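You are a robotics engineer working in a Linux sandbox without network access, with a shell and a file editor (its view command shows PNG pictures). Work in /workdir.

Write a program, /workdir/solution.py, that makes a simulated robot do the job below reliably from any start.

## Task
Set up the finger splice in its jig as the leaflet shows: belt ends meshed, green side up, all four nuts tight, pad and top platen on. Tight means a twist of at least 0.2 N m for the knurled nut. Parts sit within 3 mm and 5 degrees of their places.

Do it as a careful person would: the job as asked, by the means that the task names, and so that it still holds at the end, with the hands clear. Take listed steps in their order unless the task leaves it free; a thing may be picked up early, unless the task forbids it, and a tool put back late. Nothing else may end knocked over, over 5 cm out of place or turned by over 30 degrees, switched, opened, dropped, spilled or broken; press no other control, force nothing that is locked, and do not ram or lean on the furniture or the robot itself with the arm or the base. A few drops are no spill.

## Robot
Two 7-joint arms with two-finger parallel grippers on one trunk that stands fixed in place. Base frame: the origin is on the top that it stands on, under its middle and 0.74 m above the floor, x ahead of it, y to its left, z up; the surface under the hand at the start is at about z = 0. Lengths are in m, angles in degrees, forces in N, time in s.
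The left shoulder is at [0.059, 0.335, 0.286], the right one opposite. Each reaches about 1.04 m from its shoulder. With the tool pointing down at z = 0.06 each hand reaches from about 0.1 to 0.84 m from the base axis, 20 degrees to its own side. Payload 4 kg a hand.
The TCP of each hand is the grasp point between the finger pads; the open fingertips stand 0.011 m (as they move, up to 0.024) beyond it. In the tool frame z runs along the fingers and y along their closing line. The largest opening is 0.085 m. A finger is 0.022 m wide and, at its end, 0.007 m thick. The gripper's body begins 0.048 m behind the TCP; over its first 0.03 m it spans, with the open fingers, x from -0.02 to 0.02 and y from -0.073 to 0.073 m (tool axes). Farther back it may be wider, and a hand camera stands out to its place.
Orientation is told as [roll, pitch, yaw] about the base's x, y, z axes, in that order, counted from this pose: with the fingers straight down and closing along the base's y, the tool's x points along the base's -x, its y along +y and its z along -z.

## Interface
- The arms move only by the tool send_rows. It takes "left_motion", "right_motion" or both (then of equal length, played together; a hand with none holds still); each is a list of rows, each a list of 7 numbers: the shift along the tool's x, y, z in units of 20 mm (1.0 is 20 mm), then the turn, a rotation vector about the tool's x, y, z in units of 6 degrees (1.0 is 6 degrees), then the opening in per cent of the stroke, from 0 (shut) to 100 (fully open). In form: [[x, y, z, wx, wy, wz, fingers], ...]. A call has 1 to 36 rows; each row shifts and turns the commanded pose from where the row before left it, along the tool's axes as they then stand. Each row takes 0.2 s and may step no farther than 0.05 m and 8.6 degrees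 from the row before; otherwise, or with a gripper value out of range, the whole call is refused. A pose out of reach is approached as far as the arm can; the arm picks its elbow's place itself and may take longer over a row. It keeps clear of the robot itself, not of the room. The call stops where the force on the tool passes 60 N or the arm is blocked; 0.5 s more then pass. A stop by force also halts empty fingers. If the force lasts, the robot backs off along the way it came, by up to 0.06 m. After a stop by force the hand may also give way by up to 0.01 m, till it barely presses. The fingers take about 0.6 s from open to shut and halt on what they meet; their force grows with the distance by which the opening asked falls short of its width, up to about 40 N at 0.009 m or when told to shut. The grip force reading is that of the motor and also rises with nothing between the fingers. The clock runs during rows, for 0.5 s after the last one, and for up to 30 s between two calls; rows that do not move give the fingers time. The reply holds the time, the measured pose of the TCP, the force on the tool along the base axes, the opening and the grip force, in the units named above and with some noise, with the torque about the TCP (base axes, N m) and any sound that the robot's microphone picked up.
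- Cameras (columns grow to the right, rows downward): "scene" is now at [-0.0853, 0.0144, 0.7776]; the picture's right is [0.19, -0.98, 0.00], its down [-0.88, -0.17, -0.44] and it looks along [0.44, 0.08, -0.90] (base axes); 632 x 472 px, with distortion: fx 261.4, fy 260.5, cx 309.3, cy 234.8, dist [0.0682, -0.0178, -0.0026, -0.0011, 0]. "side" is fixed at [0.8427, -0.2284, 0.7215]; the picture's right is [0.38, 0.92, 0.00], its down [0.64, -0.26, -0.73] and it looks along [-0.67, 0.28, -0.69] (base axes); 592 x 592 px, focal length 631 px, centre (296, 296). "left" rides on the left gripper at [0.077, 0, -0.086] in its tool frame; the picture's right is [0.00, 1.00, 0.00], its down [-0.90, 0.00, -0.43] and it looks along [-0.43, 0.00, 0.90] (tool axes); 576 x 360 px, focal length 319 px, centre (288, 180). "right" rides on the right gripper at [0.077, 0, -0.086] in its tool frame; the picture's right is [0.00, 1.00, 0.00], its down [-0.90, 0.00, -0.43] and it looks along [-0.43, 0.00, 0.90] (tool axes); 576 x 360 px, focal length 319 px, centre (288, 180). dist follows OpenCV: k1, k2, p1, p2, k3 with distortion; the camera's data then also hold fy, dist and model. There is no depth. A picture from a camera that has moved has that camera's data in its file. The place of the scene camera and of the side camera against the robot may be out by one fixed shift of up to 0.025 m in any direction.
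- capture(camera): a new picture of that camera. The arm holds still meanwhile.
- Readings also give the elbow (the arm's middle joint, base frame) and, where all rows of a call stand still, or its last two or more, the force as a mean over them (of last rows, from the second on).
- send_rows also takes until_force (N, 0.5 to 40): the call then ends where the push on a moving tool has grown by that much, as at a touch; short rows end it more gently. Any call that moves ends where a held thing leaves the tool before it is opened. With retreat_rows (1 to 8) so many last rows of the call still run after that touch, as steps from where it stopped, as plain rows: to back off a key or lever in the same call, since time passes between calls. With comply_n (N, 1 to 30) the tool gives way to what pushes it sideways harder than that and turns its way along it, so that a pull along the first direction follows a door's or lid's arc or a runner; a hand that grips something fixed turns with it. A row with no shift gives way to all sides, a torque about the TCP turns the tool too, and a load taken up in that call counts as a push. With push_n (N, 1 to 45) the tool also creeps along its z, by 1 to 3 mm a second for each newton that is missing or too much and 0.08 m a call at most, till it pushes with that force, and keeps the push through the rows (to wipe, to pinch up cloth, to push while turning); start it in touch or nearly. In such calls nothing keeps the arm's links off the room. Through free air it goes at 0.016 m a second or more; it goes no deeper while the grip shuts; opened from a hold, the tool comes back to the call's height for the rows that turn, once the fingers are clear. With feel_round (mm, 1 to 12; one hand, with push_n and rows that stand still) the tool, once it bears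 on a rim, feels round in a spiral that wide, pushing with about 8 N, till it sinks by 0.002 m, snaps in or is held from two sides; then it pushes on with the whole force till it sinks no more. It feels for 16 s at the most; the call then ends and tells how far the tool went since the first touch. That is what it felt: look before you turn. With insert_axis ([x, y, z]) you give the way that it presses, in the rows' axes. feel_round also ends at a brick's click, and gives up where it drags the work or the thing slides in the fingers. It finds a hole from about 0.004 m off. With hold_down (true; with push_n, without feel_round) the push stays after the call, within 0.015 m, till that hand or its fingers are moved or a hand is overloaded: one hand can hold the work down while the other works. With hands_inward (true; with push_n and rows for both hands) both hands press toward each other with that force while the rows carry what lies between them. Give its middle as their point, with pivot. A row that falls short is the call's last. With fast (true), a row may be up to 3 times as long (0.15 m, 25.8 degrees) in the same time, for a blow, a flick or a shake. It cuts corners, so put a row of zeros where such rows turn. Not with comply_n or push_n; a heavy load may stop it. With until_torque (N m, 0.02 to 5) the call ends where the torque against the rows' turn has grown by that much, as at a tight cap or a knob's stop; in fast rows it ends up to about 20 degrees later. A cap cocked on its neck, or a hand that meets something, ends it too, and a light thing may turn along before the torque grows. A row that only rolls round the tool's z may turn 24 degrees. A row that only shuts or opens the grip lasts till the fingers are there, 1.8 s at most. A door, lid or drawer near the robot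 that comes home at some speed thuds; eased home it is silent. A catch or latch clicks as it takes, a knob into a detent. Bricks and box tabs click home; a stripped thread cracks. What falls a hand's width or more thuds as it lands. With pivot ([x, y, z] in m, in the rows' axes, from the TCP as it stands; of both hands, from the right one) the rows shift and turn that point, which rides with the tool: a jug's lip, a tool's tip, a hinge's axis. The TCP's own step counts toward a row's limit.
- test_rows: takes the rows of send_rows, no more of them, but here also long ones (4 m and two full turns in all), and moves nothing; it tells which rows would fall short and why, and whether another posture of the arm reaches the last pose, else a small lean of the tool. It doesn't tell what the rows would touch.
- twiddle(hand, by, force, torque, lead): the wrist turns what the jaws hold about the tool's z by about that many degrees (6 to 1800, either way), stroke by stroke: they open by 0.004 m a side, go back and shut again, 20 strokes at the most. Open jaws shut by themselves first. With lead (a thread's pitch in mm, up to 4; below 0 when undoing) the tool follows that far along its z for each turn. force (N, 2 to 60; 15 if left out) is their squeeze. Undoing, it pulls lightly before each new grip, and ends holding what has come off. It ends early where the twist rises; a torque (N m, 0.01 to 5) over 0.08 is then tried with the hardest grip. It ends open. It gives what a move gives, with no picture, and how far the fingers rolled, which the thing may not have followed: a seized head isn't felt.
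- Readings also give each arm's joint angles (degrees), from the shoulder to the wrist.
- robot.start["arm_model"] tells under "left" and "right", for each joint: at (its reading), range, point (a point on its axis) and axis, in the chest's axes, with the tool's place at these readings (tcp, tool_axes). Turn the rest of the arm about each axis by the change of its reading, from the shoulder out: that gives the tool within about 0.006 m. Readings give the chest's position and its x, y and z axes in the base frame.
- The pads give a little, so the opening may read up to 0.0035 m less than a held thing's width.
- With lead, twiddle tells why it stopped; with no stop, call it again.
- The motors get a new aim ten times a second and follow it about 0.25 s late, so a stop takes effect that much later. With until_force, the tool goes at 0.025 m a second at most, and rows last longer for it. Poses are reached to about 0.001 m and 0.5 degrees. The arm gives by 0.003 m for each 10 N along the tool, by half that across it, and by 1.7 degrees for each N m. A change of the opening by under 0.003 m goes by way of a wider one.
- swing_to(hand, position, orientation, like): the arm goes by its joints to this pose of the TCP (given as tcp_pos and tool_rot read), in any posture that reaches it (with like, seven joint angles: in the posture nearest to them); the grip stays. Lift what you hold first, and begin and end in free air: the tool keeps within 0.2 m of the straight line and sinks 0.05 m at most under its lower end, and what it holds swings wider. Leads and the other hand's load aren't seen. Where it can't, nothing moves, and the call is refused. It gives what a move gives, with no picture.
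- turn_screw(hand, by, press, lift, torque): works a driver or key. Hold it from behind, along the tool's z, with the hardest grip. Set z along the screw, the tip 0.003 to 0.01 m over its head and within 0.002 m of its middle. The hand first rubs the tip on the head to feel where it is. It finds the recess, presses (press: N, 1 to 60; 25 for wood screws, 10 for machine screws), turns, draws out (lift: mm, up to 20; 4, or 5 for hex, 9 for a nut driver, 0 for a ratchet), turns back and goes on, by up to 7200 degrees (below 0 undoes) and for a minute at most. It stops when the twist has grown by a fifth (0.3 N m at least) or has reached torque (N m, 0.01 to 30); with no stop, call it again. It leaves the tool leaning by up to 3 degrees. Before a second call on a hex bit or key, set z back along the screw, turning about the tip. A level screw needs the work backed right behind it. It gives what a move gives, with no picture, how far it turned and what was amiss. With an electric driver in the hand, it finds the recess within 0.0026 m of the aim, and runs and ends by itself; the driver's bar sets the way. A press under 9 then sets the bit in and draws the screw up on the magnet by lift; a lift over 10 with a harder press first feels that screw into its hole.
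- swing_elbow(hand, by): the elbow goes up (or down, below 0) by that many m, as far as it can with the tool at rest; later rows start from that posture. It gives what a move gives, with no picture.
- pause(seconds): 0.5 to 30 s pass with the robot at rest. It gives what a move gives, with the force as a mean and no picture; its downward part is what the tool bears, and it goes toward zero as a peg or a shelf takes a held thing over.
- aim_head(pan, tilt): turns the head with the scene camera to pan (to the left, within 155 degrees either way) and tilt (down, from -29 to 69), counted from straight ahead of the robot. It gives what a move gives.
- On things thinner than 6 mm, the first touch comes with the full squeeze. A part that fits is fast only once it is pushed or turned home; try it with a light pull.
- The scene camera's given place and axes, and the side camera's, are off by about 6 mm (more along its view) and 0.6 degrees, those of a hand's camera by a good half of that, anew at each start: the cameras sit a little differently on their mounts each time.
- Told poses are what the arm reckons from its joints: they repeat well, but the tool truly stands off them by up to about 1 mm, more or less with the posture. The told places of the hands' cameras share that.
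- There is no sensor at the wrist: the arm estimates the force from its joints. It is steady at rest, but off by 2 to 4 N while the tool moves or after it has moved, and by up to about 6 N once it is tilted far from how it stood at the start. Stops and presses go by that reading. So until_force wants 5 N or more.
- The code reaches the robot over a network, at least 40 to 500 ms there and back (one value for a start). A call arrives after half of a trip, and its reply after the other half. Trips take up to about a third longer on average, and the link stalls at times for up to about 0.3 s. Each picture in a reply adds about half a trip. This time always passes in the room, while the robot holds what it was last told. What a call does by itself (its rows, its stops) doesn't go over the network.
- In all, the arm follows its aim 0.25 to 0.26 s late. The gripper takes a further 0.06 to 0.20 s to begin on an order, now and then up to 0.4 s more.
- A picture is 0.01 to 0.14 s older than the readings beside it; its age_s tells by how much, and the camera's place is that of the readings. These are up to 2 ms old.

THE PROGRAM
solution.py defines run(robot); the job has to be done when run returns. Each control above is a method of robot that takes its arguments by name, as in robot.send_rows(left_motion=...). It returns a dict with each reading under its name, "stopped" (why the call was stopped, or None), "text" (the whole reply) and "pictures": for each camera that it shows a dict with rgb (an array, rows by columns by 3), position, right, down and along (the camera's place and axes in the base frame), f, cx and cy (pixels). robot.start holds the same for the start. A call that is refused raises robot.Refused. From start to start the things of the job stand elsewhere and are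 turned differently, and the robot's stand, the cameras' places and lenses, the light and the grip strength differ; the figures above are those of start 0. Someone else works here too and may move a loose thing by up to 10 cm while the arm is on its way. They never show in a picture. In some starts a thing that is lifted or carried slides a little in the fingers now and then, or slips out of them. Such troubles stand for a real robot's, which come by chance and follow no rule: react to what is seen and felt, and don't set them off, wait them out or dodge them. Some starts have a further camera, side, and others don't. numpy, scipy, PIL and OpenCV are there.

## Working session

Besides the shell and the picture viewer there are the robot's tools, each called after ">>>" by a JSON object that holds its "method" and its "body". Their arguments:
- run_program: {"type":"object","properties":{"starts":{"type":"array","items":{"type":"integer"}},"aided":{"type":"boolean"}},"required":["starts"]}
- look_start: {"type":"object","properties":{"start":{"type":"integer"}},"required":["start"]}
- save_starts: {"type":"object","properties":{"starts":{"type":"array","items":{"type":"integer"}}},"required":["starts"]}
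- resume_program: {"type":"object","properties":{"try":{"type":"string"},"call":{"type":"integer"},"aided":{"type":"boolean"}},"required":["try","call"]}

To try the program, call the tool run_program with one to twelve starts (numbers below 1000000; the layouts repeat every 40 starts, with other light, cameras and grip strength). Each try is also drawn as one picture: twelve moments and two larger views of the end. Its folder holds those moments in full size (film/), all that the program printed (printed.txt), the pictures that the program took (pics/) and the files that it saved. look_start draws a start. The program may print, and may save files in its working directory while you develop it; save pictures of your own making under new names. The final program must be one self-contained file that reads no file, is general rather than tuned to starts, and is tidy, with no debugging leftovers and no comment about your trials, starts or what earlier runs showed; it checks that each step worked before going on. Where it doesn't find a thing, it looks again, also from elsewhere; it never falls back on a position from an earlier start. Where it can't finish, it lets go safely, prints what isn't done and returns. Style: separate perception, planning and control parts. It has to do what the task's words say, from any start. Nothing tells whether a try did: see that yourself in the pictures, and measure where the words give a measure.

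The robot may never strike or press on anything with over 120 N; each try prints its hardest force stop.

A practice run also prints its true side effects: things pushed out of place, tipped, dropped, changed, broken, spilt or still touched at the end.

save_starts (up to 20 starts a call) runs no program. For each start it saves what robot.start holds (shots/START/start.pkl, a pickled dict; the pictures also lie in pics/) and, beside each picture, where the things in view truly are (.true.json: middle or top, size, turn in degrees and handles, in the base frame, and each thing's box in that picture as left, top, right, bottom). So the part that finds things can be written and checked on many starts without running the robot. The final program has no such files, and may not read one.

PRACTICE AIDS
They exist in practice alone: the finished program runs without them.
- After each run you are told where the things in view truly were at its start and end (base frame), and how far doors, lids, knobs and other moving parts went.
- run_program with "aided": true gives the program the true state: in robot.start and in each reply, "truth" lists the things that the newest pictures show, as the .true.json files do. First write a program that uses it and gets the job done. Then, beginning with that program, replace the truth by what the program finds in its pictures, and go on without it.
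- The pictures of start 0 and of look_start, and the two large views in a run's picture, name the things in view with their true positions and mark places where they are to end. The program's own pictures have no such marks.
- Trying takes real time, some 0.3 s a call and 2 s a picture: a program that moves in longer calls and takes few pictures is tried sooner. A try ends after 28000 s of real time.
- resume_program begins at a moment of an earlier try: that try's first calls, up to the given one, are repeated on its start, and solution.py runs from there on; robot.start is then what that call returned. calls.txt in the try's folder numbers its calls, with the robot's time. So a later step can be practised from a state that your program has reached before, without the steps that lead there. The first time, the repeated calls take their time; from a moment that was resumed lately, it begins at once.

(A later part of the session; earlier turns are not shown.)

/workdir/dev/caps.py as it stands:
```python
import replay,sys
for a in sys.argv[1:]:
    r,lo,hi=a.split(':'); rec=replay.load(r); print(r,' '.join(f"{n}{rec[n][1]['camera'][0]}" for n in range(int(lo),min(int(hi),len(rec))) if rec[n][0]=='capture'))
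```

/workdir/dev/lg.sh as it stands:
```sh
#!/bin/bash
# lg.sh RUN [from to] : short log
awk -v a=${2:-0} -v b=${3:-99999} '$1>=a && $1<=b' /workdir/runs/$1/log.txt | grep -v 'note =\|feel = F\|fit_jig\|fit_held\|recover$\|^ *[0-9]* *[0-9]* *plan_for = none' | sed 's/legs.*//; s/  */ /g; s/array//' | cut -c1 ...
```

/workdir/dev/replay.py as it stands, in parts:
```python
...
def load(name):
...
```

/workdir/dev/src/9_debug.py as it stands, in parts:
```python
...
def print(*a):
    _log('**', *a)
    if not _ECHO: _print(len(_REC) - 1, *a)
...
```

```bash
cd /workdir/dev; cat src/9_debug.py; sed -n 225,236p ../runs/021_start3/calls.txt | cut -c1-300
```

```text
# ---- development only -------------------------------------------------------------------------------
import pickle as _pickle, time as _time, traceback as _tb, functools as _ft
np.set_printoptions(precision=1, suppress=True, linewidth=220)
_LIMIT = 2000
_REC, _T0, _NOW, _DEPTH = [], _time.time(), [0.0], [0]
def _show(T):
    return np.r_[T[:3, 3] * 1000, turn_vector(T[:3, :3] @ turn(-UP * yaw_of(T)))[:2] / DEG, yaw_of(T) / DEG]
_LINES, _print = [], print
def _log(*a):
    text = ' '.join(map(str, (f'{len(_REC) - 1:3d} {_NOW[0]:5.0f}', ' ' * _DEPTH[0], *a))); _LINES.append(text)
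    if _ECHO: _print(text)
_ECHO = globals().get('ECHO', False)
def print(*a):
    _log('**', *a)
    if not _ECHO: _print(len(_REC) - 1, *a)
class _Proxy:
    def __init__(s, robot): s.r = robot; s.Refused = robot.Refused; s.start = robot.start; s.keep('start', {}, robot.start)
    def keep(s, name, k, r):
        if isinstance(r, dict):
            r = {a: b for a, b in r.items() if a != 'truth'}
            r['pictures'] = {c: {a: b for a, b in p.items() if a != 'rgb'} for c, p in r.get('pictures', {}).items()}
            _NOW[0] = r.get('t', _NOW[0])
        _REC.append((name, k, r))
    def __getattr__(s, name):
        def call(**k):
            if _NOW[0] > _LIMIT: raise SystemError('DEV time limit')
            try: r = getattr(s.r, name)(**k)
            except s.Refused as e:
                s.keep(name, k, str(e)); _log('REFUSED', name, e); raise
            s.keep(name, k, r)
            extra = [l[:170] for l in r['text'].split('\n') if not l.startswith(('left_', 'right_', 'chest', 'head', 't:', 'stops so', 'every row')) and 'joints allow' not in l and 'as far as the arm can: row 1' not in l and 'changed by as much' not in l]
            if extra and name != 'capture': _log('  >', name, extra)
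            return r
        return call
def _trace(owner, name, before=None, after=None):
    raw = owner[name] if isinstance(owner, dict) else owner.__dict__[name]
    static = isinstance(raw, staticmethod); f = raw.__func__ if static else raw
    @_ft.wraps(f)
    def g(*a, **k):
        if before: _log(name, *before(*a, **k)); _DEPTH[0] += 1
        try: r = f(*a, **k)
        finally: _DEPTH[0] -= bool(before)
        if after:
            out = after(r, *a, **k)
            if out is not None: _log(name, '=', *out)
        return r
    if isinstance(owner, dict): owner[name] = g
    else: setattr(owner, name, staticmethod(g) if static else g)
_G = globals()
def _fit(f, e): return (_show(inverse(e) @ f.pose), round(float(f.share), 2), f.count)
_trace(Job, 'work_on', lambda s, seat: ('=====', seat.kind.name, f'real {_time.time() - _T0:.0f}'))
_trace(Job, 'recover', lambda s, seat: ())
_trace(Job, 'park', None, lambda r, s, arm: None)
_trace(Job, 'measure_camera', None, lambda r, s, arm: (arm.side, arm.mount[:3, 3] * 1000, _show(s.world.jig)))
_trace(Job, 'get_bearings', None, lambda r, s: ('shift', s.scene_shift * 1000, 'leaflet', s.world.leaflet is not None and _show(s.world.leaflet)))
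_trace(World, 'note', None, lambda r, w, v, c, h: (h, [(p.kind.name[:5] + str(round(p.kind.tip / DEG) or ''), *(int(x * 1000) for x in p.pose[:3, 3]), *([round(p.blur * 1000)] if p.blur else [])) for p in w.parts if h > .25 or norm((p.pose[:3, 3] - c)[:2]) < h * 1.3],))
_trace(Job, 'plan_for', None, lambda p, s, *a: ('none',) if p is None else (p.arm.side, 'seat' if p.seated else 'FETCH', _show(p.part.pose), round(p.part.kind.tip / DEG) or '', 'lean', round(slope_of(p.grip.hold) / DEG), 'play', p.grip.play, 'at', (p.grip.hold[:3, 3] * 1000).round(), 'legs', len(p.approach), (p.arm.joints / DEG).round()))
_trace(_G, 'fit_held', None, lambda f, v, k, e: _fit(f, e))
_trace(_G, 'fit_jig', None, lambda f, v, e, *a, **k: _fit(f, e))
_trace(_G, 'best_fit', None, lambda f, v, k, e, sp, *a, **kw: _fit(f, e) if _tb.extract_stack()[-3].name in ('lies_true', 'nut_on') else None)
_trace(World, 'exact', None, lambda r, w, v, p, o: None if _tb.extract_stack()[-3].name == 'note' else (r and (_show(inverse(p.pose) @ r.pose), round(r.kind.tip / DEG)),))
_trace(Arm, 'feel', None, lambda r, a, t, *x: (r, (a.tool - t)[:3, 3] * 1000))
_trace(Arm, 'shut', None, lambda r, a, g: (r, a.width))
_trace(Arm, 'swing_to_parked', lambda a: (a.side, (a.joints / DEG).round()))
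_trace(Arm, 'twiddle', None, lambda r, a, an, t: (r, round(an / DEG), _show(a.tool)[:3]))
_trace(Job, 'lower', None, lambda r, a, w, s: (r, (a.tool - s)[:3, 3] * 1000))
_trace(Job, 'start_nut', None, lambda r, j, a, s: (r, (a.tool - s)[:3, 3] * 1000))
_trace(Job, 'nut_on', None, lambda r, *a: (r and round(r[1] * 1000, 2),))
_trace(Job, 'wind_back', None, lambda r, j, a, p: ((a.joints / DEG).round(),))
_trace(Job, 'sits', None, lambda r, *a: (r,))
_CTX = {}
_trace(Job, 'get_bearings', None, lambda r, j: _CTX.update(mount={a.side: a.mount for a in j.arms}, tint={a.side: a.tint for a in j.arms}, jig=j.world.jig, leaflet=j.world.leaflet, shift=j.scene_shift))
_run = run
def run(robot):
    try: _run(_Proxy(robot))
    except Exception: print(_tb.format_exc())
    finally:
        _log(f'END real {_time.time() - _T0:.0f} cpu {_time.process_time():.0f}')
        if type(robot).__name__ != 'Replay':
            if _CTX:
                with open('ctx.pkl', 'wb') as f: _pickle.dump(_CTX, f)
            with open('rec.pkl', 'wb') as f: _pickle.dump(_REC, f)
            with open('log.txt', 'w') as f: f.write('\n'.join(_LINES) + '\n')
# ---- practice drops
_INJECT = globals().get('INJECT', 0)
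if _INJECT:
    _S = dict(rng=None, seen=set(), mode=None)
    def _drop(arm, path):
        rows = arm.rows(path, arm.jaws)
        while len(rows) > 34:
            arm.read(arm.robot.send_rows(**{f'{arm.side}_motion': rows[:30]})); rows = rows[30:]
        for row in rows[-2:]: row[6] = min(100., float(100 * (arm.width + 7 * MM) / FULL_OPENING))
        arm.read(arm.robot.send_rows(**{f'{arm.side}_motion': rows + [[0.] * 6 + [rows[-1][6]]]}))
        name, arm.grip, arm.jaws = arm.grip.kind.name, None, 0.0
        arm.read(arm.robot.send_rows(**{f'{arm.side}_motion': [[0.] * 7] * 3}))
        raise Trouble(f'DROP {name}')
    _put_in, _line_up = Job.put_in, Job.line_up
    def _inject(job, arm, seat, goal):
        if _S['rng'] is None: _S['rng'] = np.random.default_rng(int(abs(job.robot.start['left_tcp_pos'][0]) * 1e4) + _INJECT)
        rng = _S['rng']
        if seat not in _S['seen']:
            _S['seen'].add(seat)
            if rng.random() < (0.35 if seat.kind is NUT else 0.7):
                way = job.planner.space(arm, 2 * MM).carry(arm.joints, arm.tool, arm.grip, [goal])
                if way:
                    path = [arm.tool] + sum(way[1], []); fine = sum((line(a, b, 12 * MM, 4 * DEG) for a, b in zip(path, path[1:])), [])
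                    on = [k for k, t in enumerate(fine) if job.world.over_jig(t @ inverse(arm.grip.hold), 25 * MM)]
                    k = rng.choice(on) if rng.random() < 0.7 else rng.integers(len(fine))
                    _log('INJECT', k, len(fine)); _drop(arm, fine[:k + 1])
        return _put_in(job, arm, seat, goal)
    Job.put_in = _inject
    def _no_run_down(job, seat):
        arm = next(a for a in job.arms if not a.parked); arm.rise(max(0.001, 0.1 - arm.tool[2, 3]))
    Job.run_down = _no_run_down
225 435.7 s test_rows
226 442.8 s send_rows
227 442.9 s capture
228 447.3 s swing_elbow
229 447.5 s capture
230 448.6 s test_rows
231 449.6 s send_rows
232 451.0 s send_rows
233 452.0 s send_rows
234 452.1 s capture
235 454.7 s swing_elbow
236 454.8 s capture
```

```bash
cd /workdir/dev; grep -n '\*\*' ../runs/021_start3/log.txt | cut -c1-160 | head -60; python3 - <<'E'
import replay,numpy as np
np.set_printoptions(precision=2,suppress=True,linewidth=200)
rec=replay.load('021_start3')
for n in (226,228,230,231,232):
    print(n,rec[n][0]); 
    k=rec[n][1]
    for a,b in k.items():
        print(a,np.array(b) if isinstance(b,list) and len(b)<8 else (len(b) if isinstance(b,list) else b))
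    print(rec[n][2]['text'][:1200])
E
```

```text
24: 55   107  ** Trying again: DROP lower platen.
50: 96   203  ** Trying again: the lower platen slipped out of the left hand.
108:186   357  ** Trying again: DROP belt end.
135:231   450  ** Trying again: the left arm did not get where it was sent.
231:396   733  ** Trying again: DROP clamp bar.
295:489   864  ** Trying again: DROP nut.
318:524   916  ** Trying again: the right arm did not get where it was sent.
356:580  1029  ** Trying again: DROP nut.
447:721  1236  ** Trying again: the fingers met something on their way to the nut.
456:732  1249  ** Trying again: the left arm did not get where it was sent.
472:753  1274  ** Trying again: the fingers met something on their way to the nut.
479:760  1284  ** Trying again: the left arm did not get where it was sent.
501:796  1344  ** Trying again: the left arm did not get where it was sent.
508:802  1350  ** Trying again: the left arm did not get where it was sent.
514:807  1355  ** Trying again: the left arm did not get where it was sent.
522:818  1368  ** Trying again: the fingers met something on their way to the nut.
529:824  1374  ** Trying again: the left arm did not get where it was sent.
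535:829  1381  ** Trying again: the left arm did not get where it was sent.
588:920  1519  ** Trying again: the fingers met something on their way to the nut.
597:932  1536  ** Trying again: the fingers met something on their way to the nut.
671:1052  1719  ** Trying again: DROP top platen.
731:1192  1950  ** Stopped, as no top platen was found in reach. Not done: top platen not in place.
226 send_rows
left_motion 29
t: 442.8
left_tcp_pos: [0.1665, 0.4369, 0.0944]
left_tool_rot: [0.3, 29.9, 90.0]
left_wrist_force: [1.0, -1.3, 3.2]
left_moment: [0.36, 0.02, -0.27]
left_width: 0.0543
left_grip_force: 0.2
left_joint angles: [-15.1, 65.5, 93.1, 137.7, -44.9, 89.6, -123.0]
left_elbow: [0.429, 0.4419, 0.4551]
right_tcp_pos: [0.2497, -0.7371, 0.3297]
right_tool_rot: [0.0, -0.1, 114.9]
right_wrist_force: [2.6, -2.4, 1.1]
right_moment: [0.35, 0.37, -0.1]
right_width: 0.0473
right_grip_force: 0.0
right_joint angles: [-35.3, 22.4, 45.4, 80.0, -15.7, 84.2, 15.0]
right_elbow: [0.19, -0.4309, 0.6731]
left joints allow a turn about the tool's z of: [360.0, -70.0]
chest position: [0.0001, 0.0001, 0.2858]
chest axes: [[1.0, 0.0, 0.0], [0.0, 1.0, 0.0], [0.0, 0.0, 1.0]]
head pan, tilt: [4.2, 64.0]
228 swing_elbow
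hand left
by 0.3
t: 447.3
left_tcp_pos: [0.1599, 0.4254, 0.0927]
left_tool_rot: [1.1, 33.5, 91.2]
left_wrist_force: [1.9, -3.9, -2.5]
left_moment: [0.31, 0.09, -0.31]
left_width: 0.054
left_grip_force: 0.0
left_joint angles: [-31.8, 37.5, 52.3, 137.3, -34.7, 61.1, -155.4]
left_elbow: [0.277, 0.4739, 0.6169]
left hand out of reach, approached as far as the arm can: row 1
right_tcp_pos: [0.2497, -0.7373, 0.3296]
right_tool_rot: [0.0, -0.2, 114.9]
right_wrist_force: [2.5, -2.9, 0.6]
right_moment: [0.36, 0.38, -0.13]
right_width: 0.0473
right_grip_force: 0.2
right_joint angles: [-35.4, 22.4, 45.4, 79.9, -15.8, 84.3, 15.1]
right_elbow: [0.19, -0.4309, 0.6731]
chest position: [0.0001, 0.0001, 0.2858]
chest axes: [[1.0, -0.0001, 0.0], [0.0001, 1.0, 0.0], [0.0, 0.0, 1.0]]
head pan, tilt: [4.2, 64.0]
230 test_rows
left_motion 28
every row is in reach
231 send_rows
left_motion [[-0.39 -0.4  -0.37  0.07 -0.58  0.17 63.53]
 [ 0.    0.    0.    0.    0.    0.   63.53]]
t: 449.6
left_tcp_pos: [0.1746, 0.4481, 0.0972]
left_tool_rot: [-0.8, 26.4, 89.0]
left_wrist_force: [3.0, -3.5, 1.5]
left_moment: [0.51, 0.2, -0.26]
left_width: 0.0543
left_grip_force: 0.1
left_joint angles: [-36.5, 27.7, 39.5, 136.9, -30.0, 52.5, -167.5]
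left_elbow: [0.2162, 0.454, 0.6559]
right_tcp_pos: [0.2496, -0.7372, 0.3297]
right_tool_rot: [0.0, -0.1, 114.9]
right_wrist_force: [2.3, -2.6, 0.8]
right_moment: [0.3, 0.36, -0.06]
right_width: 0.0473
right_grip_force: 0.0
right_joint angles: [-35.3, 22.4, 45.4, 80.0, -15.7, 84.2, 15.0]
right_elbow: [0.19, -0.4309, 0.6731]
left joints allow a turn about the tool's z of: [360.0, -70.0]
chest position: [0.0001, 0.0001, 0.2858]
chest axes: [[1.0, 0.0, 0.0], [0.0, 1.0, 0.0], [0.0, 0.0, 1.0]]
head pan, tilt: [4.2, 64.0]
232 send_rows
left_motion [[ 0.    0.    0.    0.    0.    0.   74.47]
 [ 0.    0.    0.    0.    0.    0.   74.47]
 [ 0.    0.    0.    0.    0.    0.   74.47]]
t: 451.0
left_tcp_pos: [0.1746, 0.4479, 0.0972]
left_tool_rot: [-0.8, 26.5, 89.0]
left_wrist_force: [2.9, -3.6, 1.6]
left_mean force: [2.89, -3.44, 1.76]
left_moment: [0.53, 0.19, -0.25]
left_width: 0.0633
left_grip_force: 0.0
left_joint angles: [-36.5, 27.7, 39.5, 136.9, -30.0, 52.5, -167.5]
left_elbow: [0.2159, 0.4542, 0.6571]
right_tcp_pos: [0.2497, -0.7371, 0.3297]
right_tool_rot: [0.1, -0.1, 114.9]
right_wrist_force: [2.2, -2.6, 0.6]
right_mean force: [2.23, -2.61, 0.76]
right_moment: [0.29, 0.37, -0.05]
right_width: 0.0473
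right_grip_force: 0.1
right_joint angles: [-35.3, 22.4, 45.4, 80.0, -15.7, 84.2, 15.0]
right_elbow: [0.19, -0.4309, 0.6731]
left joints allow a turn about the tool's z of: [360.0, -70.0]
chest position: [0.0001, 0.0001, 0.2858]
chest axes: [[1.0, 0.0, 0.0], [0.0, 1.0, 0.0], [0.0, 0.0, 1.0]]
head pan, tilt: [4.2, 64.0]
```

```bash
cd /workdir/dev; ./lg.sh 021_start3 490 530 170; echo ...; ./lg.sh 021_start3 580 945 170
```

```text
492 866 best_fit = [ 0. -0. -1.7 0. 0. 0. ] 0.16 9
492 866 nut_on = None
496 868 work_on ===== nut real 1171
497 868 plan_for = right seat [373. 48.7 0. 0. 0. 0. ] lean 0 play 0.007 at [ 0. 0. 29.] 
502 876 plan_for = right FETCH [ 372.1 48.7 0. 0. -0. -125.5] 46 lean 10 play 0.007 at [ 7. 0. 29.] 
508 888 plan_for = right FETCH [ 372.2 49.1 0. 0. -0. -130.2] 46 lean 10 play 0.007 at [ 7. 0. 29.] 
511 893 exact = (([-0.2, 0.3, 0. , -0. , -0. , -0.6]), 46)
515 898 shut = True 0.0252
522 911 > send_rows ["stopped in row 14 (right hand): the arm was blocked (arm near the robot's body); the commanded pose is now the measured one"]
522 911 feel = True [ 0.4 -0.5 7.2]
524 916 > send_rows ["stopped in row 4 (right hand): the arm was blocked (arm near the robot's body); the commanded pose is now the measured one"]
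524 916 ** Trying again: the right arm did not get where it was sent.
527 922 best_fit = [0. 0. 0. 0. 0. 0.] 0.0 0
527 922 nut_on = None
530 927 swing_to_parked right [ 73. -0. -2. 106. -142. -68. 93.]
...
580 1029 ** Trying again: DROP nut.
583 1032 best_fit = [ 0. -0. -0.6 0. 0. 0. ] 0.06 2
583 1032 nut_on = None
590 1040 work_on ===== nut real 1374
592 1043 plan_for = left seat [297.1 471.5 -0. -0. -0. 0. ] lean 0 play 0.007 at [ 0. 0. 29.] 
596 1052 plan_for = left seat [297.2 471.3 -0. -0. -0. 0. ] lean 0 play 0.007 at [ 0. 0. 29.] 
599 1056 exact = (([-0.1, -0.3, -0. , 0. , -0. , -0. ]), 0)
601 1059 shut = True 0.0252
608 1068 wind_back = [ 78. 19. 46. 138. -28. 30. -118.]
615 1075 feel = True [-0.2 0.7 4.9]
615 1075 start_nut = False [-0.2 0.7 5.9]
618 1078 feel = True [-0.3 0. 5. ]
618 1078 start_nut = False [-0.3 0. 6. ]
624 1084 feel = True [0.2 0.7 4.8]
626 1094 feel = True [ 0. 0.1 -6. ]
626 1094 start_nut = True [0.2 0.4 4.6]
628 1096 work_on ===== nut real 1443
630 1098 plan_for = left seat [ 252.2 -309.8 0. 0. 0. 0. ] lean 0 play 0.007 at [ 0. 0. 29.] 
633 1102 plan_for = left seat [ 252.9 -307.9 -0. -0. 0. -0. ] lean 0 play 0.007 at [ 0. 0. 29.] 
636 1107 exact = (([-0.1, -0. , 0. , -0. , 0. , -0. ]), 0)
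640 1112 shut = True 0.0255
647 1123 wind_back = [ 103. 30. 46. 122. -34. 41. -114.]
652 1129 feel = True [-0.2 -0.5 3.4]
654 1138 feel = True [ 0. 0. -6.]
654 1138 start_nut = True [-0.3 -0.6 3.5]
656 1141 work_on ===== nut real 1497
663 1152 plan_for = left seat [631.7 334.3 0. 0. 0. 0. ] lean 0 play 0.007 at [ 0. 0. 29.] 
667 1158 plan_for = left FETCH [615.6 332.7 0. -0. 0. 57. ] 90 lean 40 play 0.007 at [15. 0. 27.] 
669 1162 exact = None
703 1214 plan_for = right seat [ 237.6 -630. 0. 0. 0. 0. ] lean 0 play 0.007 at [ 0. 0. 29.] 
711 1224 plan_for = left seat [617.1 333. 0. 0. 0. 0. ] lean 0 play 0.007 at [ 0. 0. 29.] 
715 1226 plan_for = left FETCH [615.4 332.5 0. 0. -0. 56.1] 90 lean 10 play 0.007 at [ 5. 0. 28.] 
719 1231 plan_for = left FETCH [615.9 332.2 0. -0. 0. 56.4] 90 lean 10 play 0.007 at [ 5. 0. 28.] 
721 1236 feel = True [-1. -0.4 53.4]
721 1236 ** Trying again: the fingers met something on their way to the nut.
724 1239 work_on ===== nut real 1614
726 1239 plan_for = left FETCH [615.7 332.3 0. -0. 0. 56.7] 90 lean 30 play 0.007 at [ 6. 0. 28.] 
731 1245 plan_for = left FETCH [615.9 332.4 0. -0. 0. 58. ] 90 lean 50 play 0.007 at [16. 0. 26.] 
732 1249 > send_rows ['stopped in row 15 (left hand): the arm was blocked (hand on something outside); the commanded pose is now the measured one']
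732 1249 ** Trying again: the left arm did not get where it was sent.
734 1251 work_on ===== nut real 1630
735 1251 plan_for = left seat [609.7 330.6 0. 0. 0. 0. ] lean 0 play 0.007 at [ 0. 0. 29.] 
739 1253 plan_for = left FETCH [615.4 332.8 -0. -0. 0. 55.5] 90 lean 30 play 0.007 at [ 6. 0. 28.] 
741 1258 exact = None
743 1260 plan_for = left seat [609.5 328.7 0. 0. 0. 0. ] lean 0 play 0.007 at [ 0. 0. 29.] 
747 1263 plan_for = left FETCH [615.4 332.5 0. 0. -0. 55.9] 90 lean 10 play 0.007 at [-1. 0. 29.] 
751 1267 plan_for = left FETCH [615.7 332.2 0. 0. -0. 56.4] 90 lean 10 play 0.007 at [-1. 0. 29.] 
753 1274 feel = True [0.2 0.5 8.2]
753 1274 ** Trying again: the fingers met something on their way to the nut.
756 1278 work_on ===== nut real 1666
759 1281 plan_for = left FETCH [615.8 332.2 0. 0. -0. 56.6] 90 lean 30 play 0.007 at [ 6. 0. 28.] 
760 1284 > send_rows ['stopped in row 10 (left hand): the arm was blocked (hand on something outside); the commanded pose is now the measured one']
760 1284 ** Trying again: the left arm did not get where it was sent.
771 1302 work_on ===== nut real 1689
785 1328 plan_for = right seat [ 337.1 -616.9 0. 0. 0. 0. ] lean 0 play 0.007 at [ 0. 0. 29.] 
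790 1334 plan_for = left seat [631.7 334.3 0. 0. 0. 0. ] lean 0 play 0.007 at [ 0. 0. 29.] 
795 1341 plan_for = left FETCH [615.6 332.7 0. -0. 0. 57.3] 90 lean 40 play 0.0025 at [ 7. 0. 28.] 
796 1344 > send_rows ['stopped in row 8 (left hand): the arm was blocked (hand on something outside); the commanded pose is now the measured one']
796 1344 ** Trying again: the left arm did not get where it was sent.
799 1347 work_on ===== nut real 1734
801 1347 plan_for = left FETCH [615.6 332.7 0. -0. 0. 57.3] 90 lean 40 play 0.0025 at [ 7. 0. 28.] 
802 1350 > send_rows ['stopped in row 5 (left hand): the arm was blocked (hand on something outside); the commanded pose is now the measured one']
802 1350 ** Trying again: the left arm did not get where it was sent.
804 1352 work_on ===== nut real 1741
806 1352 plan_for = left FETCH [615.6 332.7 0. -0. 0. 57.3] 90 lean 40 play 0.0025 at [ 7. 0. 28.] 
807 1355 > send_rows ['stopped in row 6 (left hand): the arm was blocked (hand on something outside); the commanded pose is now the measured one']
807 1355 ** Trying again: the left arm did not get where it was sent.
809 1357 work_on ===== nut real 1748
811 1357 plan_for = left FETCH [615.6 332.9 -0. -0. 0. 56.4] 90 lean 30 play 0.007 at [ 6. 0. 28.] 
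816 1365 plan_for = left FETCH [616.2 333.2 -0. 0. -0. 57.1] 90 lean 30 play 0.007 at [ 6. 0. 28.] 
818 1368 feel = True [ 0.2 0.4 67. ]
818 1368 ** Trying again: the fingers met something on their way to the nut.
821 1371 work_on ===== nut real 1764
823 1371 plan_for = left FETCH [615.8 333.4 -0. 0. -0. 56.3] 90 lean 40 play 0.007 at [15. 0. 27.] 
824 1374 > send_rows ['stopped in row 6 (left hand): the arm was blocked; the commanded pose is now the measured one']
824 1374 ** Trying again: the left arm did not get where it was sent.
826 1376 work_on ===== nut real 1773
828 1376 plan_for = left FETCH [615.4 333.4 -0. 0. -0. 56.8] 90 lean 40 play 0.007 at [15. 0. 27.] 
829 1381 > send_rows ['stopped in row 10 (left hand): the held thing left the tool; the commanded pose is now the measured one']
829 1381 ** Trying again: the left arm did not get where it was sent.
839 1398 work_on ===== nut real 1793
853 1422 plan_for = left seat [631.7 334.3 0. 0. 0. 0. ] lean 0 play 0.007 at [ 0. 0. 29.] 
858 1432 plan_for = left FETCH [615.7 332.7 0. -0. 0. 56.9] 90 lean 40 play 0.007 at [15. 0. 27.] 
860 1435 exact = None
894 1487 plan_for = right seat [ 239.3 -631. 0. 0. 0. 0. ] lean 0 play 0.007 at [ 0. 0. 29.] 
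897 1491 plan_for = right seat [ 370.3 -643.8 0. 0. 0. 0. ] lean 0 play 0.007 at [ 0. 0. 29.] 
900 1493 plan_for = right seat [ 489.4 -644.6 0. 0. 0. 0. ] lean 0 play 0.007 at [ 0. 0. 29.] 
909 1503 plan_for = left seat [615.8 332.2 0. 0. 0. 0. ] lean 0 play 0.007 at [ 0. 0. 29.] 
913 1506 plan_for = left FETCH [615.6 332.6 0. 0. 0. 55.9] 90 lean 10 play 0.007 at [ 5. 0. 28.] 
918 1515 plan_for = left FETCH [615.8 333. 0. 0. -0. 56.4] 90 lean 10 play 0.007 at [ 5. 0. 28.] 
920 1519 feel = True [-0.3 0.1 54.8]
920 1519 ** Trying again: the fingers met something on their way to the nut.
923 1522 work_on ===== nut real 1928
925 1522 plan_for = left FETCH [616. 333.4 0. 0. -0. 56.1] 90 lean 10 play 0.007 at [ 5. 0. 28.] 
930 1532 plan_for = left FETCH [615.6 332.1 0. -0. 0. 56. ] 90 lean 10 play 0.007 at [ 5. 0. 28.] 
932 1536 feel = True [-0.4 0.2 53.2]
932 1536 ** Trying again: the fingers met something on their way to the nut.
935 1539 work_on ===== nut real 1949
937 1539 plan_for = left FETCH [615.7 332.2 0. -0. 0. 56.1] 90 lean 10 play 0.007 at [-3. 0. 29.] 
942 1549 plan_for = left FETCH [616.1 333.1 0. -0. 0. 56. ] 90 lean 10 play 0.007 at [-3. 0. 29.] 
945 1555 exact = (([ 0.8, 0.3, 0. , -0. , -0. , 0.2]), 90)
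```

```bash
cd /workdir/dev; python3 caps.py 021_start3:655:760 2>&1 | head -40; cat show.py; ls ../runs/021_start3 ../runs/021_start3/film | head -40
```

```text
021_start3 659l 662s 665l 666s 669l 670l 671r 674l 679r 684l 689r 695l 701r 705r 710l 713l 714s 717l 718s 724l 725s 728l 730s 734l 737l 738s 741l 745l 746s 749l 750s 756l 758s
"""show.py scale cols RUN:call ... -> /tmp/a.png"""
from lib import *
import replay
k=float(sys.argv[1]); cols=int(sys.argv[2]); ims=[]; cache={}
for a in sys.argv[3:]:
    name,n=a.split(':'); rec=cache.setdefault(name,None) or replay.load(name); cache[name]=rec
    c,kw,r=rec[int(n)]; im=cv2.imread(r['pictures'][kw['camera']]['file']); f=k*576/im.shape[1] if im.shape[0]==360 else k*360/im.shape[0]
    im=cv2.resize(im,None,fx=f,fy=f,interpolation=cv2.INTER_CUBIC); t=np.zeros((int(360*k+.5),int(576*k+.5),3),np.uint8); t[:im.shape[0],:im.shape[1]]=im[:t.shape[0],:t.shape[1]]
    cv2.putText(t,a,(5,15),0,.5,(255,0,0),1); ims.append(t)
while len(ims)%cols: ims.append(ims[0]*0)
cv2.imwrite('/tmp/a.png',np.vstack([np.hstack(ims[i:i+cols]) for i in range(0,len(ims),cols)]))
../runs/021_start3:
calls.txt
ctx.pkl
film
film.png
log.txt
pics
printed.txt
rec.pkl
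solution.py

../runs/021_start3/film:
00_0s.png
01_455s.png
02_1096s.png
03_1328s.png
04_1508s.png
05_1580s.png
06_1770s.png
07_1796s.png
08_1846s.png
09_1878s.png
10_1921s.png
11_1950s.png
```

```bash
cd /workdir/dev; python3 show.py 1.2 2 021_start3:662 021_start3:665 021_start3:669 021_start3:713 021_start3:724 021_start3:734
```

```text
(no output)
```

View /tmp/a.png

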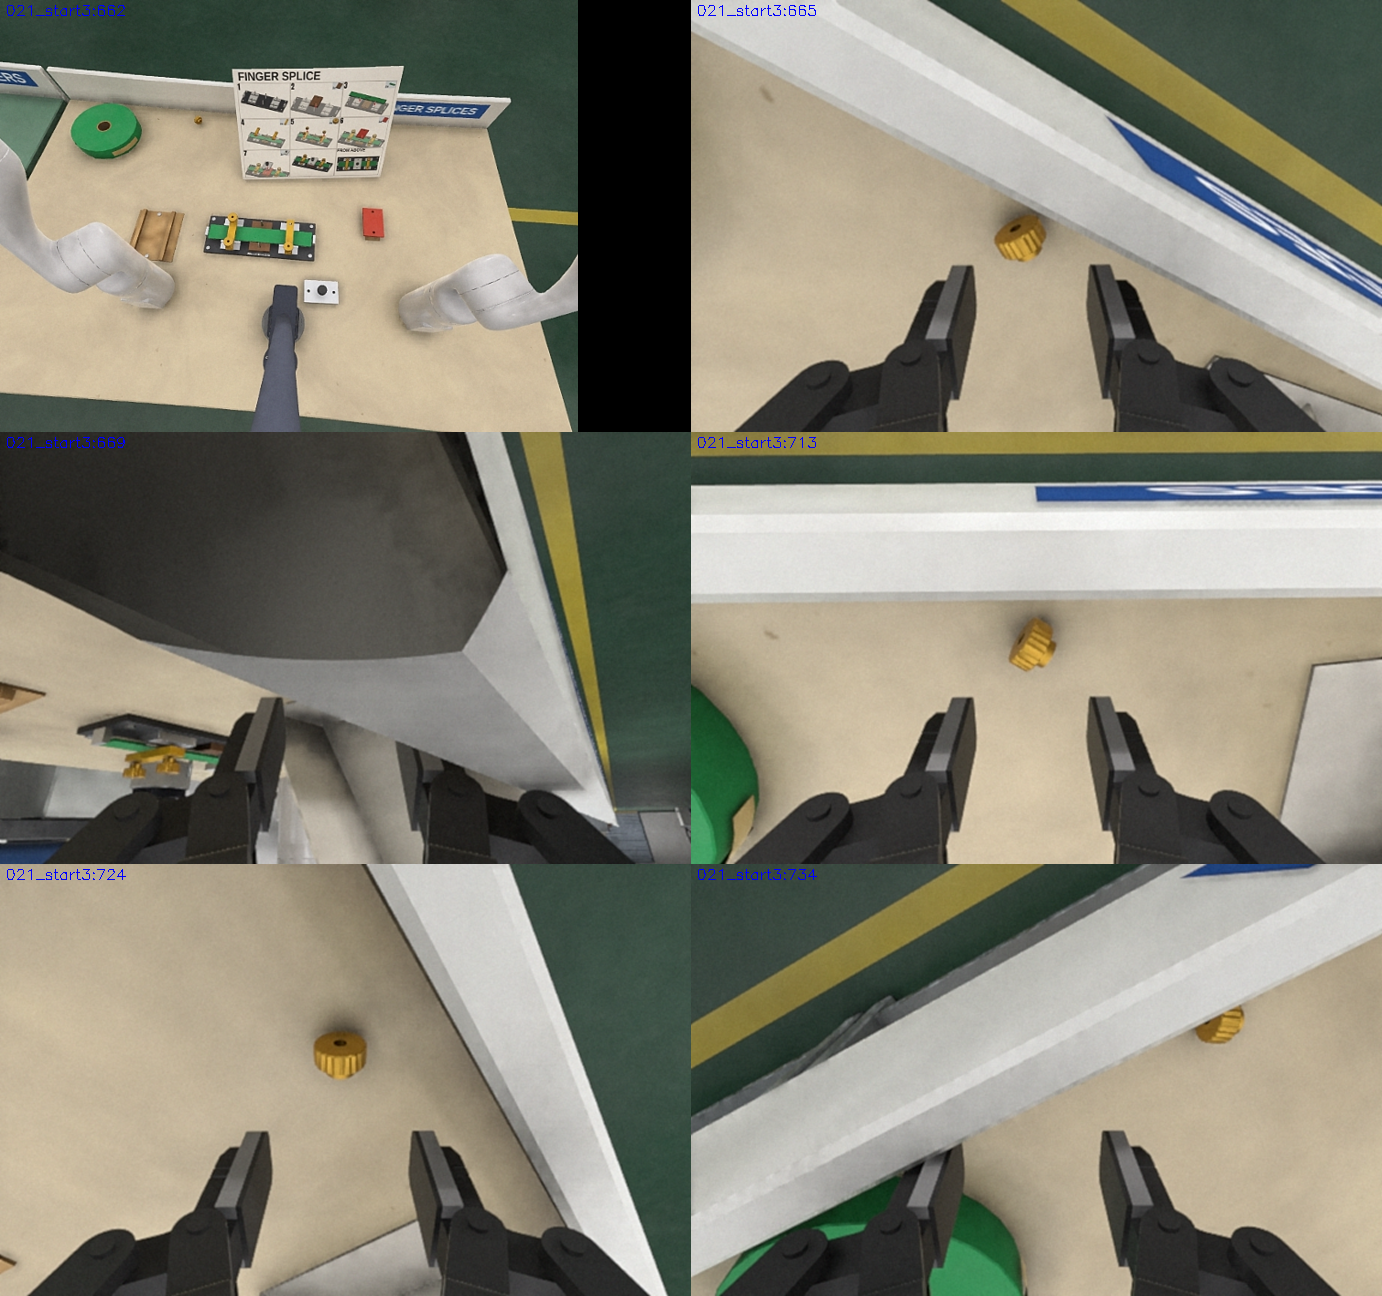

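```bash
cd /workdir/dev; cat src/2_models.py; sed -n 1,140p src/3_perception.py
```

```text
# ======================================================================================================
# Models of the parts, the jig and the gripper
# ======================================================================================================

def rectangle(length, width):
    return np.array([(-1, -1), (1, -1), (1, 1), (-1, 1)]) * (length, width) * MM / 2


def circle(radius, count):
    angles = np.arange(count) * 2 * np.pi / count
    return radius * np.column_stack([np.cos(angles), np.sin(angles)])


@dataclass(frozen=True, eq=False)
class Kind:
    """A kind of part. Its frame lies under its middle, x along its length; the jaws close along y."""
    name: str
    colour: str
    outline: np.ndarray             # counter-clockwise
    height: float
    width: float
    solid: Boxes
    holes: tuple = ()               # their places along x
    bore: float = 7.2 * MM
    waist: float = 0.0              # height at which the outline begins
    sides_alike: bool = True        # whether the sides have the colour of the top
    symmetry: int = 2               # turns about z that look alike; 0 for a round part
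    stand: float = 0.0              # height of the stand that it is kept on
    tip_height: float = 2 * MM      # of the fingertips over its foot when it is held
    grip_places: tuple = (0.0,)     # along x, the best first
    spare_places: tuple = ()        # further ones, with which the fingers do not fit into the jig
    squeeze: float = 1.0            # share of the full grip
    tip: float = 0.0                # angle by which a nut has toppled about y

    @property
    def middle(self):
        return UP * (self.waist + self.height) / 2

    @cached_property
    def rim(self):
        """Points all round the foot of the outline, about 3 mm apart."""
        return np.vstack([np.linspace(start, end, max(1, int(norm(end - start) / (3 * MM))), endpoint=False)
                          for start, end in zip(self.outline, np.roll(self.outline, -1, 0))]) @ np.eye(2, 3)

    @cached_property
    def faces(self):
        """The corners of each face of the outline's prism."""
        low, high = (np.insert(self.outline, 2, z, 1) for z in (self.waist, self.height))
        sides = np.stack([low, np.roll(low, 1, 0), np.roll(high, 1, 0), high], 1)
        return [high, *sides] if self.sides_alike else [high]


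PLATE_GRIPS = (0.0, 12 * MM, -12 * MM, 24 * MM, -24 * MM)
KNOB = Boxes.spanning((-12, 12, -12, 12, 12, 38))
LOWER_PLATEN = Kind('lower platen', 'brown', rectangle(86, 56), 10 * MM, 56 * MM,
                    Boxes.spanning((-43, 43, -28, 28, 0, 10)), (-32 * MM, 32 * MM), grip_places=PLATE_GRIPS)
BELT = Kind('belt end', 'green',
            np.array([(-80.1, -20.1), (79.4, -20.1), (39.6, -6.7), (79.3, 6.7), (39.5, 20.1), (-80.1, 20.1)]) * MM,
            5.6 * MM, 40 * MM, Boxes.spanning((-79.5, 79.5, -20, 20, 0, 5)), waist=3.8 * MM, symmetry=1,
            stand=14 * MM, tip_height=-0.7 * MM, grip_places=(25 * MM,),
            spare_places=(0.0, 15 * MM, -20 * MM, -40 * MM, -60 * MM))
BAR = Kind('clamp bar', 'yellow', rectangle(96, 20), 10 * MM, 20 * MM,
           Boxes.spanning((-48, 48, -10, 10, 0, 10)), (-35 * MM, 35 * MM),
           grip_places=(0.0, 10 * MM, -10 * MM, 20 * MM, -20 * MM, 34 * MM, -34 * MM))
NUT = Kind('nut', 'yellow', circle(12.6 * MM, 24), 16 * MM, 25.3 * MM,
           Boxes.spanning((-12, 12, -12, 12, 0, 16)), bore=6.4 * MM, waist=6 * MM, symmetry=0, tip_height=5 * MM)
PAD = Kind('pad', 'red', rectangle(86, 56), 5 * MM, 56 * MM, Boxes.spanning((-43, 43, -28, 28, 0, 5)),
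           (-32 * MM, 32 * MM), stand=12 * MM, tip_height=0.4 * MM, grip_places=PLATE_GRIPS, squeeze=0.5)
TOP_PLATEN = Kind('top platen', 'metal', rectangle(86, 56), 12 * MM, 56 * MM,
                  Boxes.spanning((-43, 43, -28, 28, 0, 12)) + KNOB, (-32 * MM, 32 * MM), sides_alike=False,
                  grip_places=PLATE_GRIPS)
KINDS = (LOWER_PLATEN, BELT, BAR, NUT, PAD, TOP_PLATEN)

# A nut that has fallen may rest on its hub and rim, on its side or on its head.
NUT_HUB, NUT_HEAD = np.array([(7, 0, 6), (12.5, 6, 16)]) * MM       # radius, from z, to z
NUT_LEANING, NUT_ON_SIDE, NUT_ON_HEAD = (replace(NUT, tip=tip * DEG, symmetry=int(tip < 180), waist=0.0,
                                                 height=height * MM) for tip, height in ((46, 25), (90, 25), (180, 16)))
NUTS = (NUT, NUT_LEANING, NUT_ON_SIDE, NUT_ON_HEAD)


def nut_at_rest(kind):
    """The pose of the nut itself in its kind's frame, which is level and lies under the middle of its head."""
    tipped = pose(axes=turn((0, kind.tip, 0)))
    corners = [(radius, 0, z) for radius, *heights in (NUT_HUB, NUT_HEAD) for z in heights]
    return shifted(tipped, (-NUT_HEAD[1:].mean() * np.sin(kind.tip), 0, -apply(tipped, corners)[:, 2].min()))


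# The jig's frame lies under its middle, x along the belt.
SIGNS = (1, -1)
JIG_BASE = Boxes.spanning((-150, 150, -55, 55, 0, 10))
JIG_BEDS = Boxes.spanning(*[(52 * s, 104 * s, -45, 45, 10, 20) for s in SIGNS])
JIG_POSTS = Boxes.spanning(
    *[(75 * s, 81 * s, 32 * t, 38 * t, 20, 41) for s in SIGNS for t in SIGNS],          # studs
    *[(-3, 3, 29 * t, 35 * t, 10, 49) for t in SIGNS])                                  # pins
JIG_FITTINGS = JIG_POSTS + Boxes.spanning(
    *[(52 * s, 104 * s, 20.6 * t, 27 * t, 20, 24) for s in SIGNS for t in SIGNS],       # channel walls
    *[(142.3 * s, 150 * s, -12, 12, 10, 27) for s in SIGNS])                            # end stops
JIG = JIG_BASE + JIG_BEDS + JIG_FITTINGS
PIN_TOP, STUD_TOP, BAR_TOP, STOP_TOP, CHANNEL_TOP = np.array([49, 41, 35, 27, 24]) * MM
JIG_LEVELS = tuple(np.array([10, 20, 25, 35]) * MM)     # on which a part that falls may come to lie
THREAD_START = 39.5 * MM            # a nut's foot when it rests on a stud's chamfer
PITCH = 1 * MM
FIRST_TURN = 285 * DEG

BENCH = Boxes.spanning((-1000, 2000, -2000, 2000, -200, 0))

# The leaflet's frame lies under the middle of its lower edge; the sheet leans back along x.
SHEET = pose((0, 0, 3 * MM), turn((0, -62 * DEG, 0)))
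LEAFLET = Boxes.spanning((0, 297, -210, 210, -40, 0)).at(SHEET) + Boxes.spanning((60, 195, -200, 200, 0, 110))
TRUNK = Boxes.post(0, 0, 48 * MM, 60 * MM) + Boxes.spanning((-70, 55, -32, 32, 60, 135), (-110, 15, -22, 22, 135, 850))

FULL_OPENING, HALF_FINGER = 85 * MM, 11 * MM
WRIST = np.array([0, 0, -310]) * MM


def finger_reach(opening):
    """How far the fingertips stand beyond the TCP; they swing on a link."""
    return np.sqrt(0.0571 ** 2 - (opening / 2 - 0.0049) ** 2) - 0.0323


def fingers(opening):
    """The fingers and their links in the tool frame."""
    y, z = opening / 2 / MM, finger_reach(opening) / MM
    pieces = ((11, 8, 12, 0), (11, 15, 38, 12), (16, 30, 75, 38))
    return Boxes.spanning(*[(-x, x, y * s, (y + thick) * s, z - back, z - front)
                            for x, thick, back, front in pieces for s in SIGNS])


def gripper(opening):
    body = Boxes.spanning((-20, 20, -73, 73, -78, -48), (-42, 42, -45, 45, -150, -70),
                          (40, 102, -47, 47, -128, -76), (-46, 46, -46, 46, -350, -150))
    return fingers(opening) + body


@dataclass(eq=False)
class Part:
    """A loose part, as far as it is known."""
    kind: Kind
    pose: np.ndarray
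    blur: float = 0.0               # how far off the pose may be

    @property
    def solid(self):
        return self.kind.solid.at(self.pose)

    @property
    def middle(self):
        return apply(self.pose, self.kind.middle)

    @property
    def askew(self):
        """Whether it leans on something, as after a fall."""
        return slope_of(self.pose) > 5 * DEG


@dataclass(eq=False)
class Seat:
    """A part's place in the jig."""
    kind: Kind
    pose: np.ndarray                # in the jig's frame
    entry: float                    # height at which the part's foot first meets the jig
    way_in: tuple = ()              # poses that it passes on its way in, in the seat's frame
    filled: bool = False
    done: bool = False


def nose_down(back):
    """A belt end that is tilted about the tips of its teeth, and drawn back."""
    tips = pose((BELT.outline[:, 0].max(), 0, 0))
    return shifted(tips @ pose(axes=turn((0, 4 * DEG, 0))) @ inverse(tips), (-back, 0, 0.8 * MM))


def jig_seats():
    """All seats, in the leaflet's order. The second belt end slides its teeth between those of the first."""
    across = 90 * DEG
    return [Seat(LOWER_PLATEN, level_pose(0, 0, 10 * MM, across), PIN_TOP),
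            Seat(BELT, level_pose(60.3 * MM, 0, 20 * MM, np.pi), CHANNEL_TOP, (nose_down(0),)),
            Seat(BELT, level_pose(-60 * MM, 0, 20 * MM, 0), STOP_TOP, (nose_down(5 * MM), nose_down(0))),
            *[Seat(BAR, level_pose(78 * MM * s, 0, 25 * MM, across), STUD_TOP) for s in SIGNS],
            *[Seat(NUT, level_pose(78 * MM * s, 35 * MM * t, BAR_TOP, 0), STUD_TOP)
              for s in SIGNS for t in SIGNS],
            Seat(PAD, level_pose(0, 0, 25 * MM, across), PIN_TOP),
            Seat(TOP_PLATEN, level_pose(0, 0, 30 * MM, across), PIN_TOP)]


def like_poses(kind, frame, round_steps=12):
    """The poses in which a part looks the same."""
    count = kind.symmetry or round_steps
    return [frame @ level_pose(0, 0, 0, 2 * np.pi * k / count) for k in range(count)]


def nearest_like(symmetry, frame, wanted):
    """The look-alike of frame that is turned most like wanted."""
    step = 2 * np.pi / symmetry
    return frame @ level_pose(0, 0, 0, round(yaw_of(inverse(frame) @ wanted) / step) * step)
# ======================================================================================================
# Perception
# ======================================================================================================

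def log_colours(rgb):
    """Per pixel: log of red over green, of blue over green, and of green."""
    logs = np.log(cv2.GaussianBlur(rgb.astype(np.float32), (0, 0), 0.7) + 2)
    return np.dstack([logs[..., 0] - logs[..., 1], logs[..., 2] - logs[..., 1], logs[..., 1]])


def bench_tint(rgb):
    """The bench top's colour in a picture that shows mostly bench: the camera's white balance."""
    colours = log_colours(rgb).reshape(-1, 3)
    red, blue, light = colours.T
    beige = colours[(abs(red - 0.09) < 0.13) & (abs(blue + 0.2) < 0.11) & (light > np.median(light) - 0.3)]
    return np.median(beige[:, :2], 0) if len(beige) > 500 else np.array([0.09, -0.17])


# How well a pixel fits each colour, from its log colours less those of the bench.
COLOURS = {
    'bench': lambda r, b, l: ramp(abs(r), .12, .08) * ramp(abs(b), .10, .06) * ramp(l, -1, -.8),
    'green': lambda r, b, l: ramp(r, -.45, -.7) * ramp(l, -1.8, -1.4),
    'red': lambda r, b, l: ramp(r, .45, .62) * ramp(b, -.5, -.3),
    'yellow': lambda r, b, l: ramp(b + 1.2 * np.maximum(r, 0), -.2, -.36) * ramp(r, -.25, -.1),
    'brown': lambda r, b, l: (ramp(r, .09, .15) * ramp(r, .55, .42) * ramp(abs(r + b - .07), .17, .11)
                              * ramp(l, -.2, -.35)),
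    'wood': lambda r, b, l: ramp(r, .08, .14) * ramp(r, .6, .5) * ramp(abs(r + b + .17), .22, .14),
    'metal': lambda r, b, l: ramp(b, .08, .13) * ramp(l, -.7, -.45) * ramp(r, -.3, -.2),
    'paper': lambda r, b, l: ramp(b, .03, .07) * ramp(l, -.5, -.3) * ramp(r, -.25, -.15),
    'dark': lambda r, b, l: ramp(l, -.55, -.8) * ramp(b, 0, .08) * ramp(r, -.35, -.25),
}


def told_camera(picture):
    axes = np.column_stack([picture['right'], picture['down'], picture['along']])
    return pose(picture['position'], Rotation.from_matrix(axes).as_matrix())


class View:
    """A picture with its camera's pose; cover is what is known to be in the way."""

    def __init__(self, picture, camera, tint=None, cover=None):
        self.picture = picture
        self.rgb = np.asarray(picture['rgb'])
        self.tint = bench_tint(self.rgb) if tint is None else tint
        self.camera, self.eye = camera, camera[:3, 3]
        self.cover = cover or Boxes()
        self.maps = {}

    @cached_property
    def colours(self):
        colours = log_colours(self.rgb) - np.append(self.tint, 0).astype(np.float32)
        bench = (abs(colours[..., :2]) < 0.04).all(2) & (colours[..., 2] > 4)
        colours[..., 2] -= np.percentile(colours[..., 2][bench], 60) if bench.sum() > 200 else 5.3
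        return colours

    def colour(self, name):
        if name not in self.maps:
            self.maps[name] = COLOURS[name](*self.colours.transpose(2, 0, 1)).astype(np.float32)
        return self.maps[name]

    @cached_property
    def greenness(self):
        """The excess of green light, in which a belt's outline shows apart from its shadow and its underside."""
        return 255 * (self.rgb / 255) ** 2.2 @ (-0.8, 1.6, -0.8)

    @property
    def aim(self):
        """The spot of the bench that the camera points at."""
        ahead = self.camera[:3, 2]
        return (self.eye - ahead * self.eye[2] / min(ahead[2], -0.5)) * (1, 1, 0)

    def project(self, points):
        """Array coordinates (column, row) of points; far outside for those that are not ahead."""
        p = self.picture
        local = (points - self.eye) @ self.camera[:3, :3]
        x, y = np.moveaxis(local[..., :2] / np.maximum(local[..., 2:], 1e-3), -1, 0)
        r2 = x * x + y * y
        ahead = (local[..., 2] > 0.01) & (r2 < 3.5)
        if p.get('dist') is not None:
            k1, k2, p1, p2, k3 = p['dist']
            radial = 1 + r2 * (k1 + r2 * (k2 + r2 * k3))
            x, y = (x * radial + 2 * p1 * x * y + p2 * (r2 + 2 * x * x),
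                    y * radial + p1 * (r2 + 2 * y * y) + 2 * p2 * x * y)
        pixels = np.stack([x * p['f'] + p['cx'], y * p.get('fy', p['f']) + p['cy']], -1) - 0.5
        return np.where(ahead[..., None], pixels, -1e4)

    def inside(self, pixels, border=2):
        return ((pixels > border) & (pixels < np.array(self.rgb.shape[1::-1]) - 1 - border)).all(-1)

    def shows(self, points, cover=None):
        """For each point, whether it is in the picture with nothing known before it."""
        hiding = self.cover + cover if cover else self.cover
        return self.inside(self.project(points)) & ~hiding.hide(self.eye, points)

    def sample(self, name, points):
        pixels = np.rint(self.project(points)).astype(int)
        inside = self.inside(pixels, 0)
        return self.colour(name)[pixels[..., 1] * inside, pixels[..., 0] * inside] * inside

    def at_height(self, points, z):
        """Where the lines of sight through points meet the level plane at z."""
        return self.eye + (points - self.eye) * (self.eye[2] - z) / (self.eye[2] - points[..., 2:])

    def pixel_size(self, point):
        return norm(point - self.eye) / self.picture['f']


class TopView:
    """A view laid out as a map of the level plane at height z; what shows the cover counts as not seen."""

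    def __init__(self, view, centre, half, z, step, cover=None):
        self.view, self.step = view, step
        ticks = np.arange(-half, half, step)
        x, y = np.meshgrid(centre[0] + ticks, centre[1] + ticks)
        self.points = np.dstack([x, y, np.full_like(x, z)])
        self.pixels = view.project(self.points).astype(np.float32)
        sparse = view.at_height(self.points[::2, ::2], 0)
        seen = view.shows(sparse.reshape(-1, 3), cover).reshape(sparse.shape[:2])
        self.seen = np.kron(seen, np.ones((2, 2)))[:len(x), :len(x)].astype(np.float32)

    def colour(self, name):
        return cv2.remap(self.view.colour(name), self.pixels, None, cv2.INTER_LINEAR) * self.seen

    def stencil(self, polygons, yaw, radius, grow=0.0):
        """Polygons, turned and grown, as a filter kernel."""
        half = int(radius / self.step) + 1
        fine = np.zeros((3 * (2 * half + 1),) * 2, np.uint8)
        scale = 3 * turn(UP * yaw)[:2, :2].T / self.step
        for polygon in polygons:
            corners = np.rint(polygon @ scale + 3 * half + 1).astype(np.int32)
            cv2.fillPoly(fine, [corners], 255)
            if grow:
                cv2.polylines(fine, [corners], True, 255, max(1, round(6 * grow / self.step)))
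        return cv2.resize(fine, (2 * half + 1,) * 2, interpolation=cv2.INTER_AREA).astype(np.float32) / 255

    def contrast(self, layer, polygons, yaw, radius, window=np.s_[:, :]):
        """At each place, by how much the layer is stronger under a shape than round it. Also gives that ring."""
        body, inner, outer = (self.stencil(polygons, yaw, radius, grow * MM) for grow in (0, 3, 10))
        return self.mean_under(layer, body, window) - self.mean_under(layer, outer - inner, window), outer - inner
```

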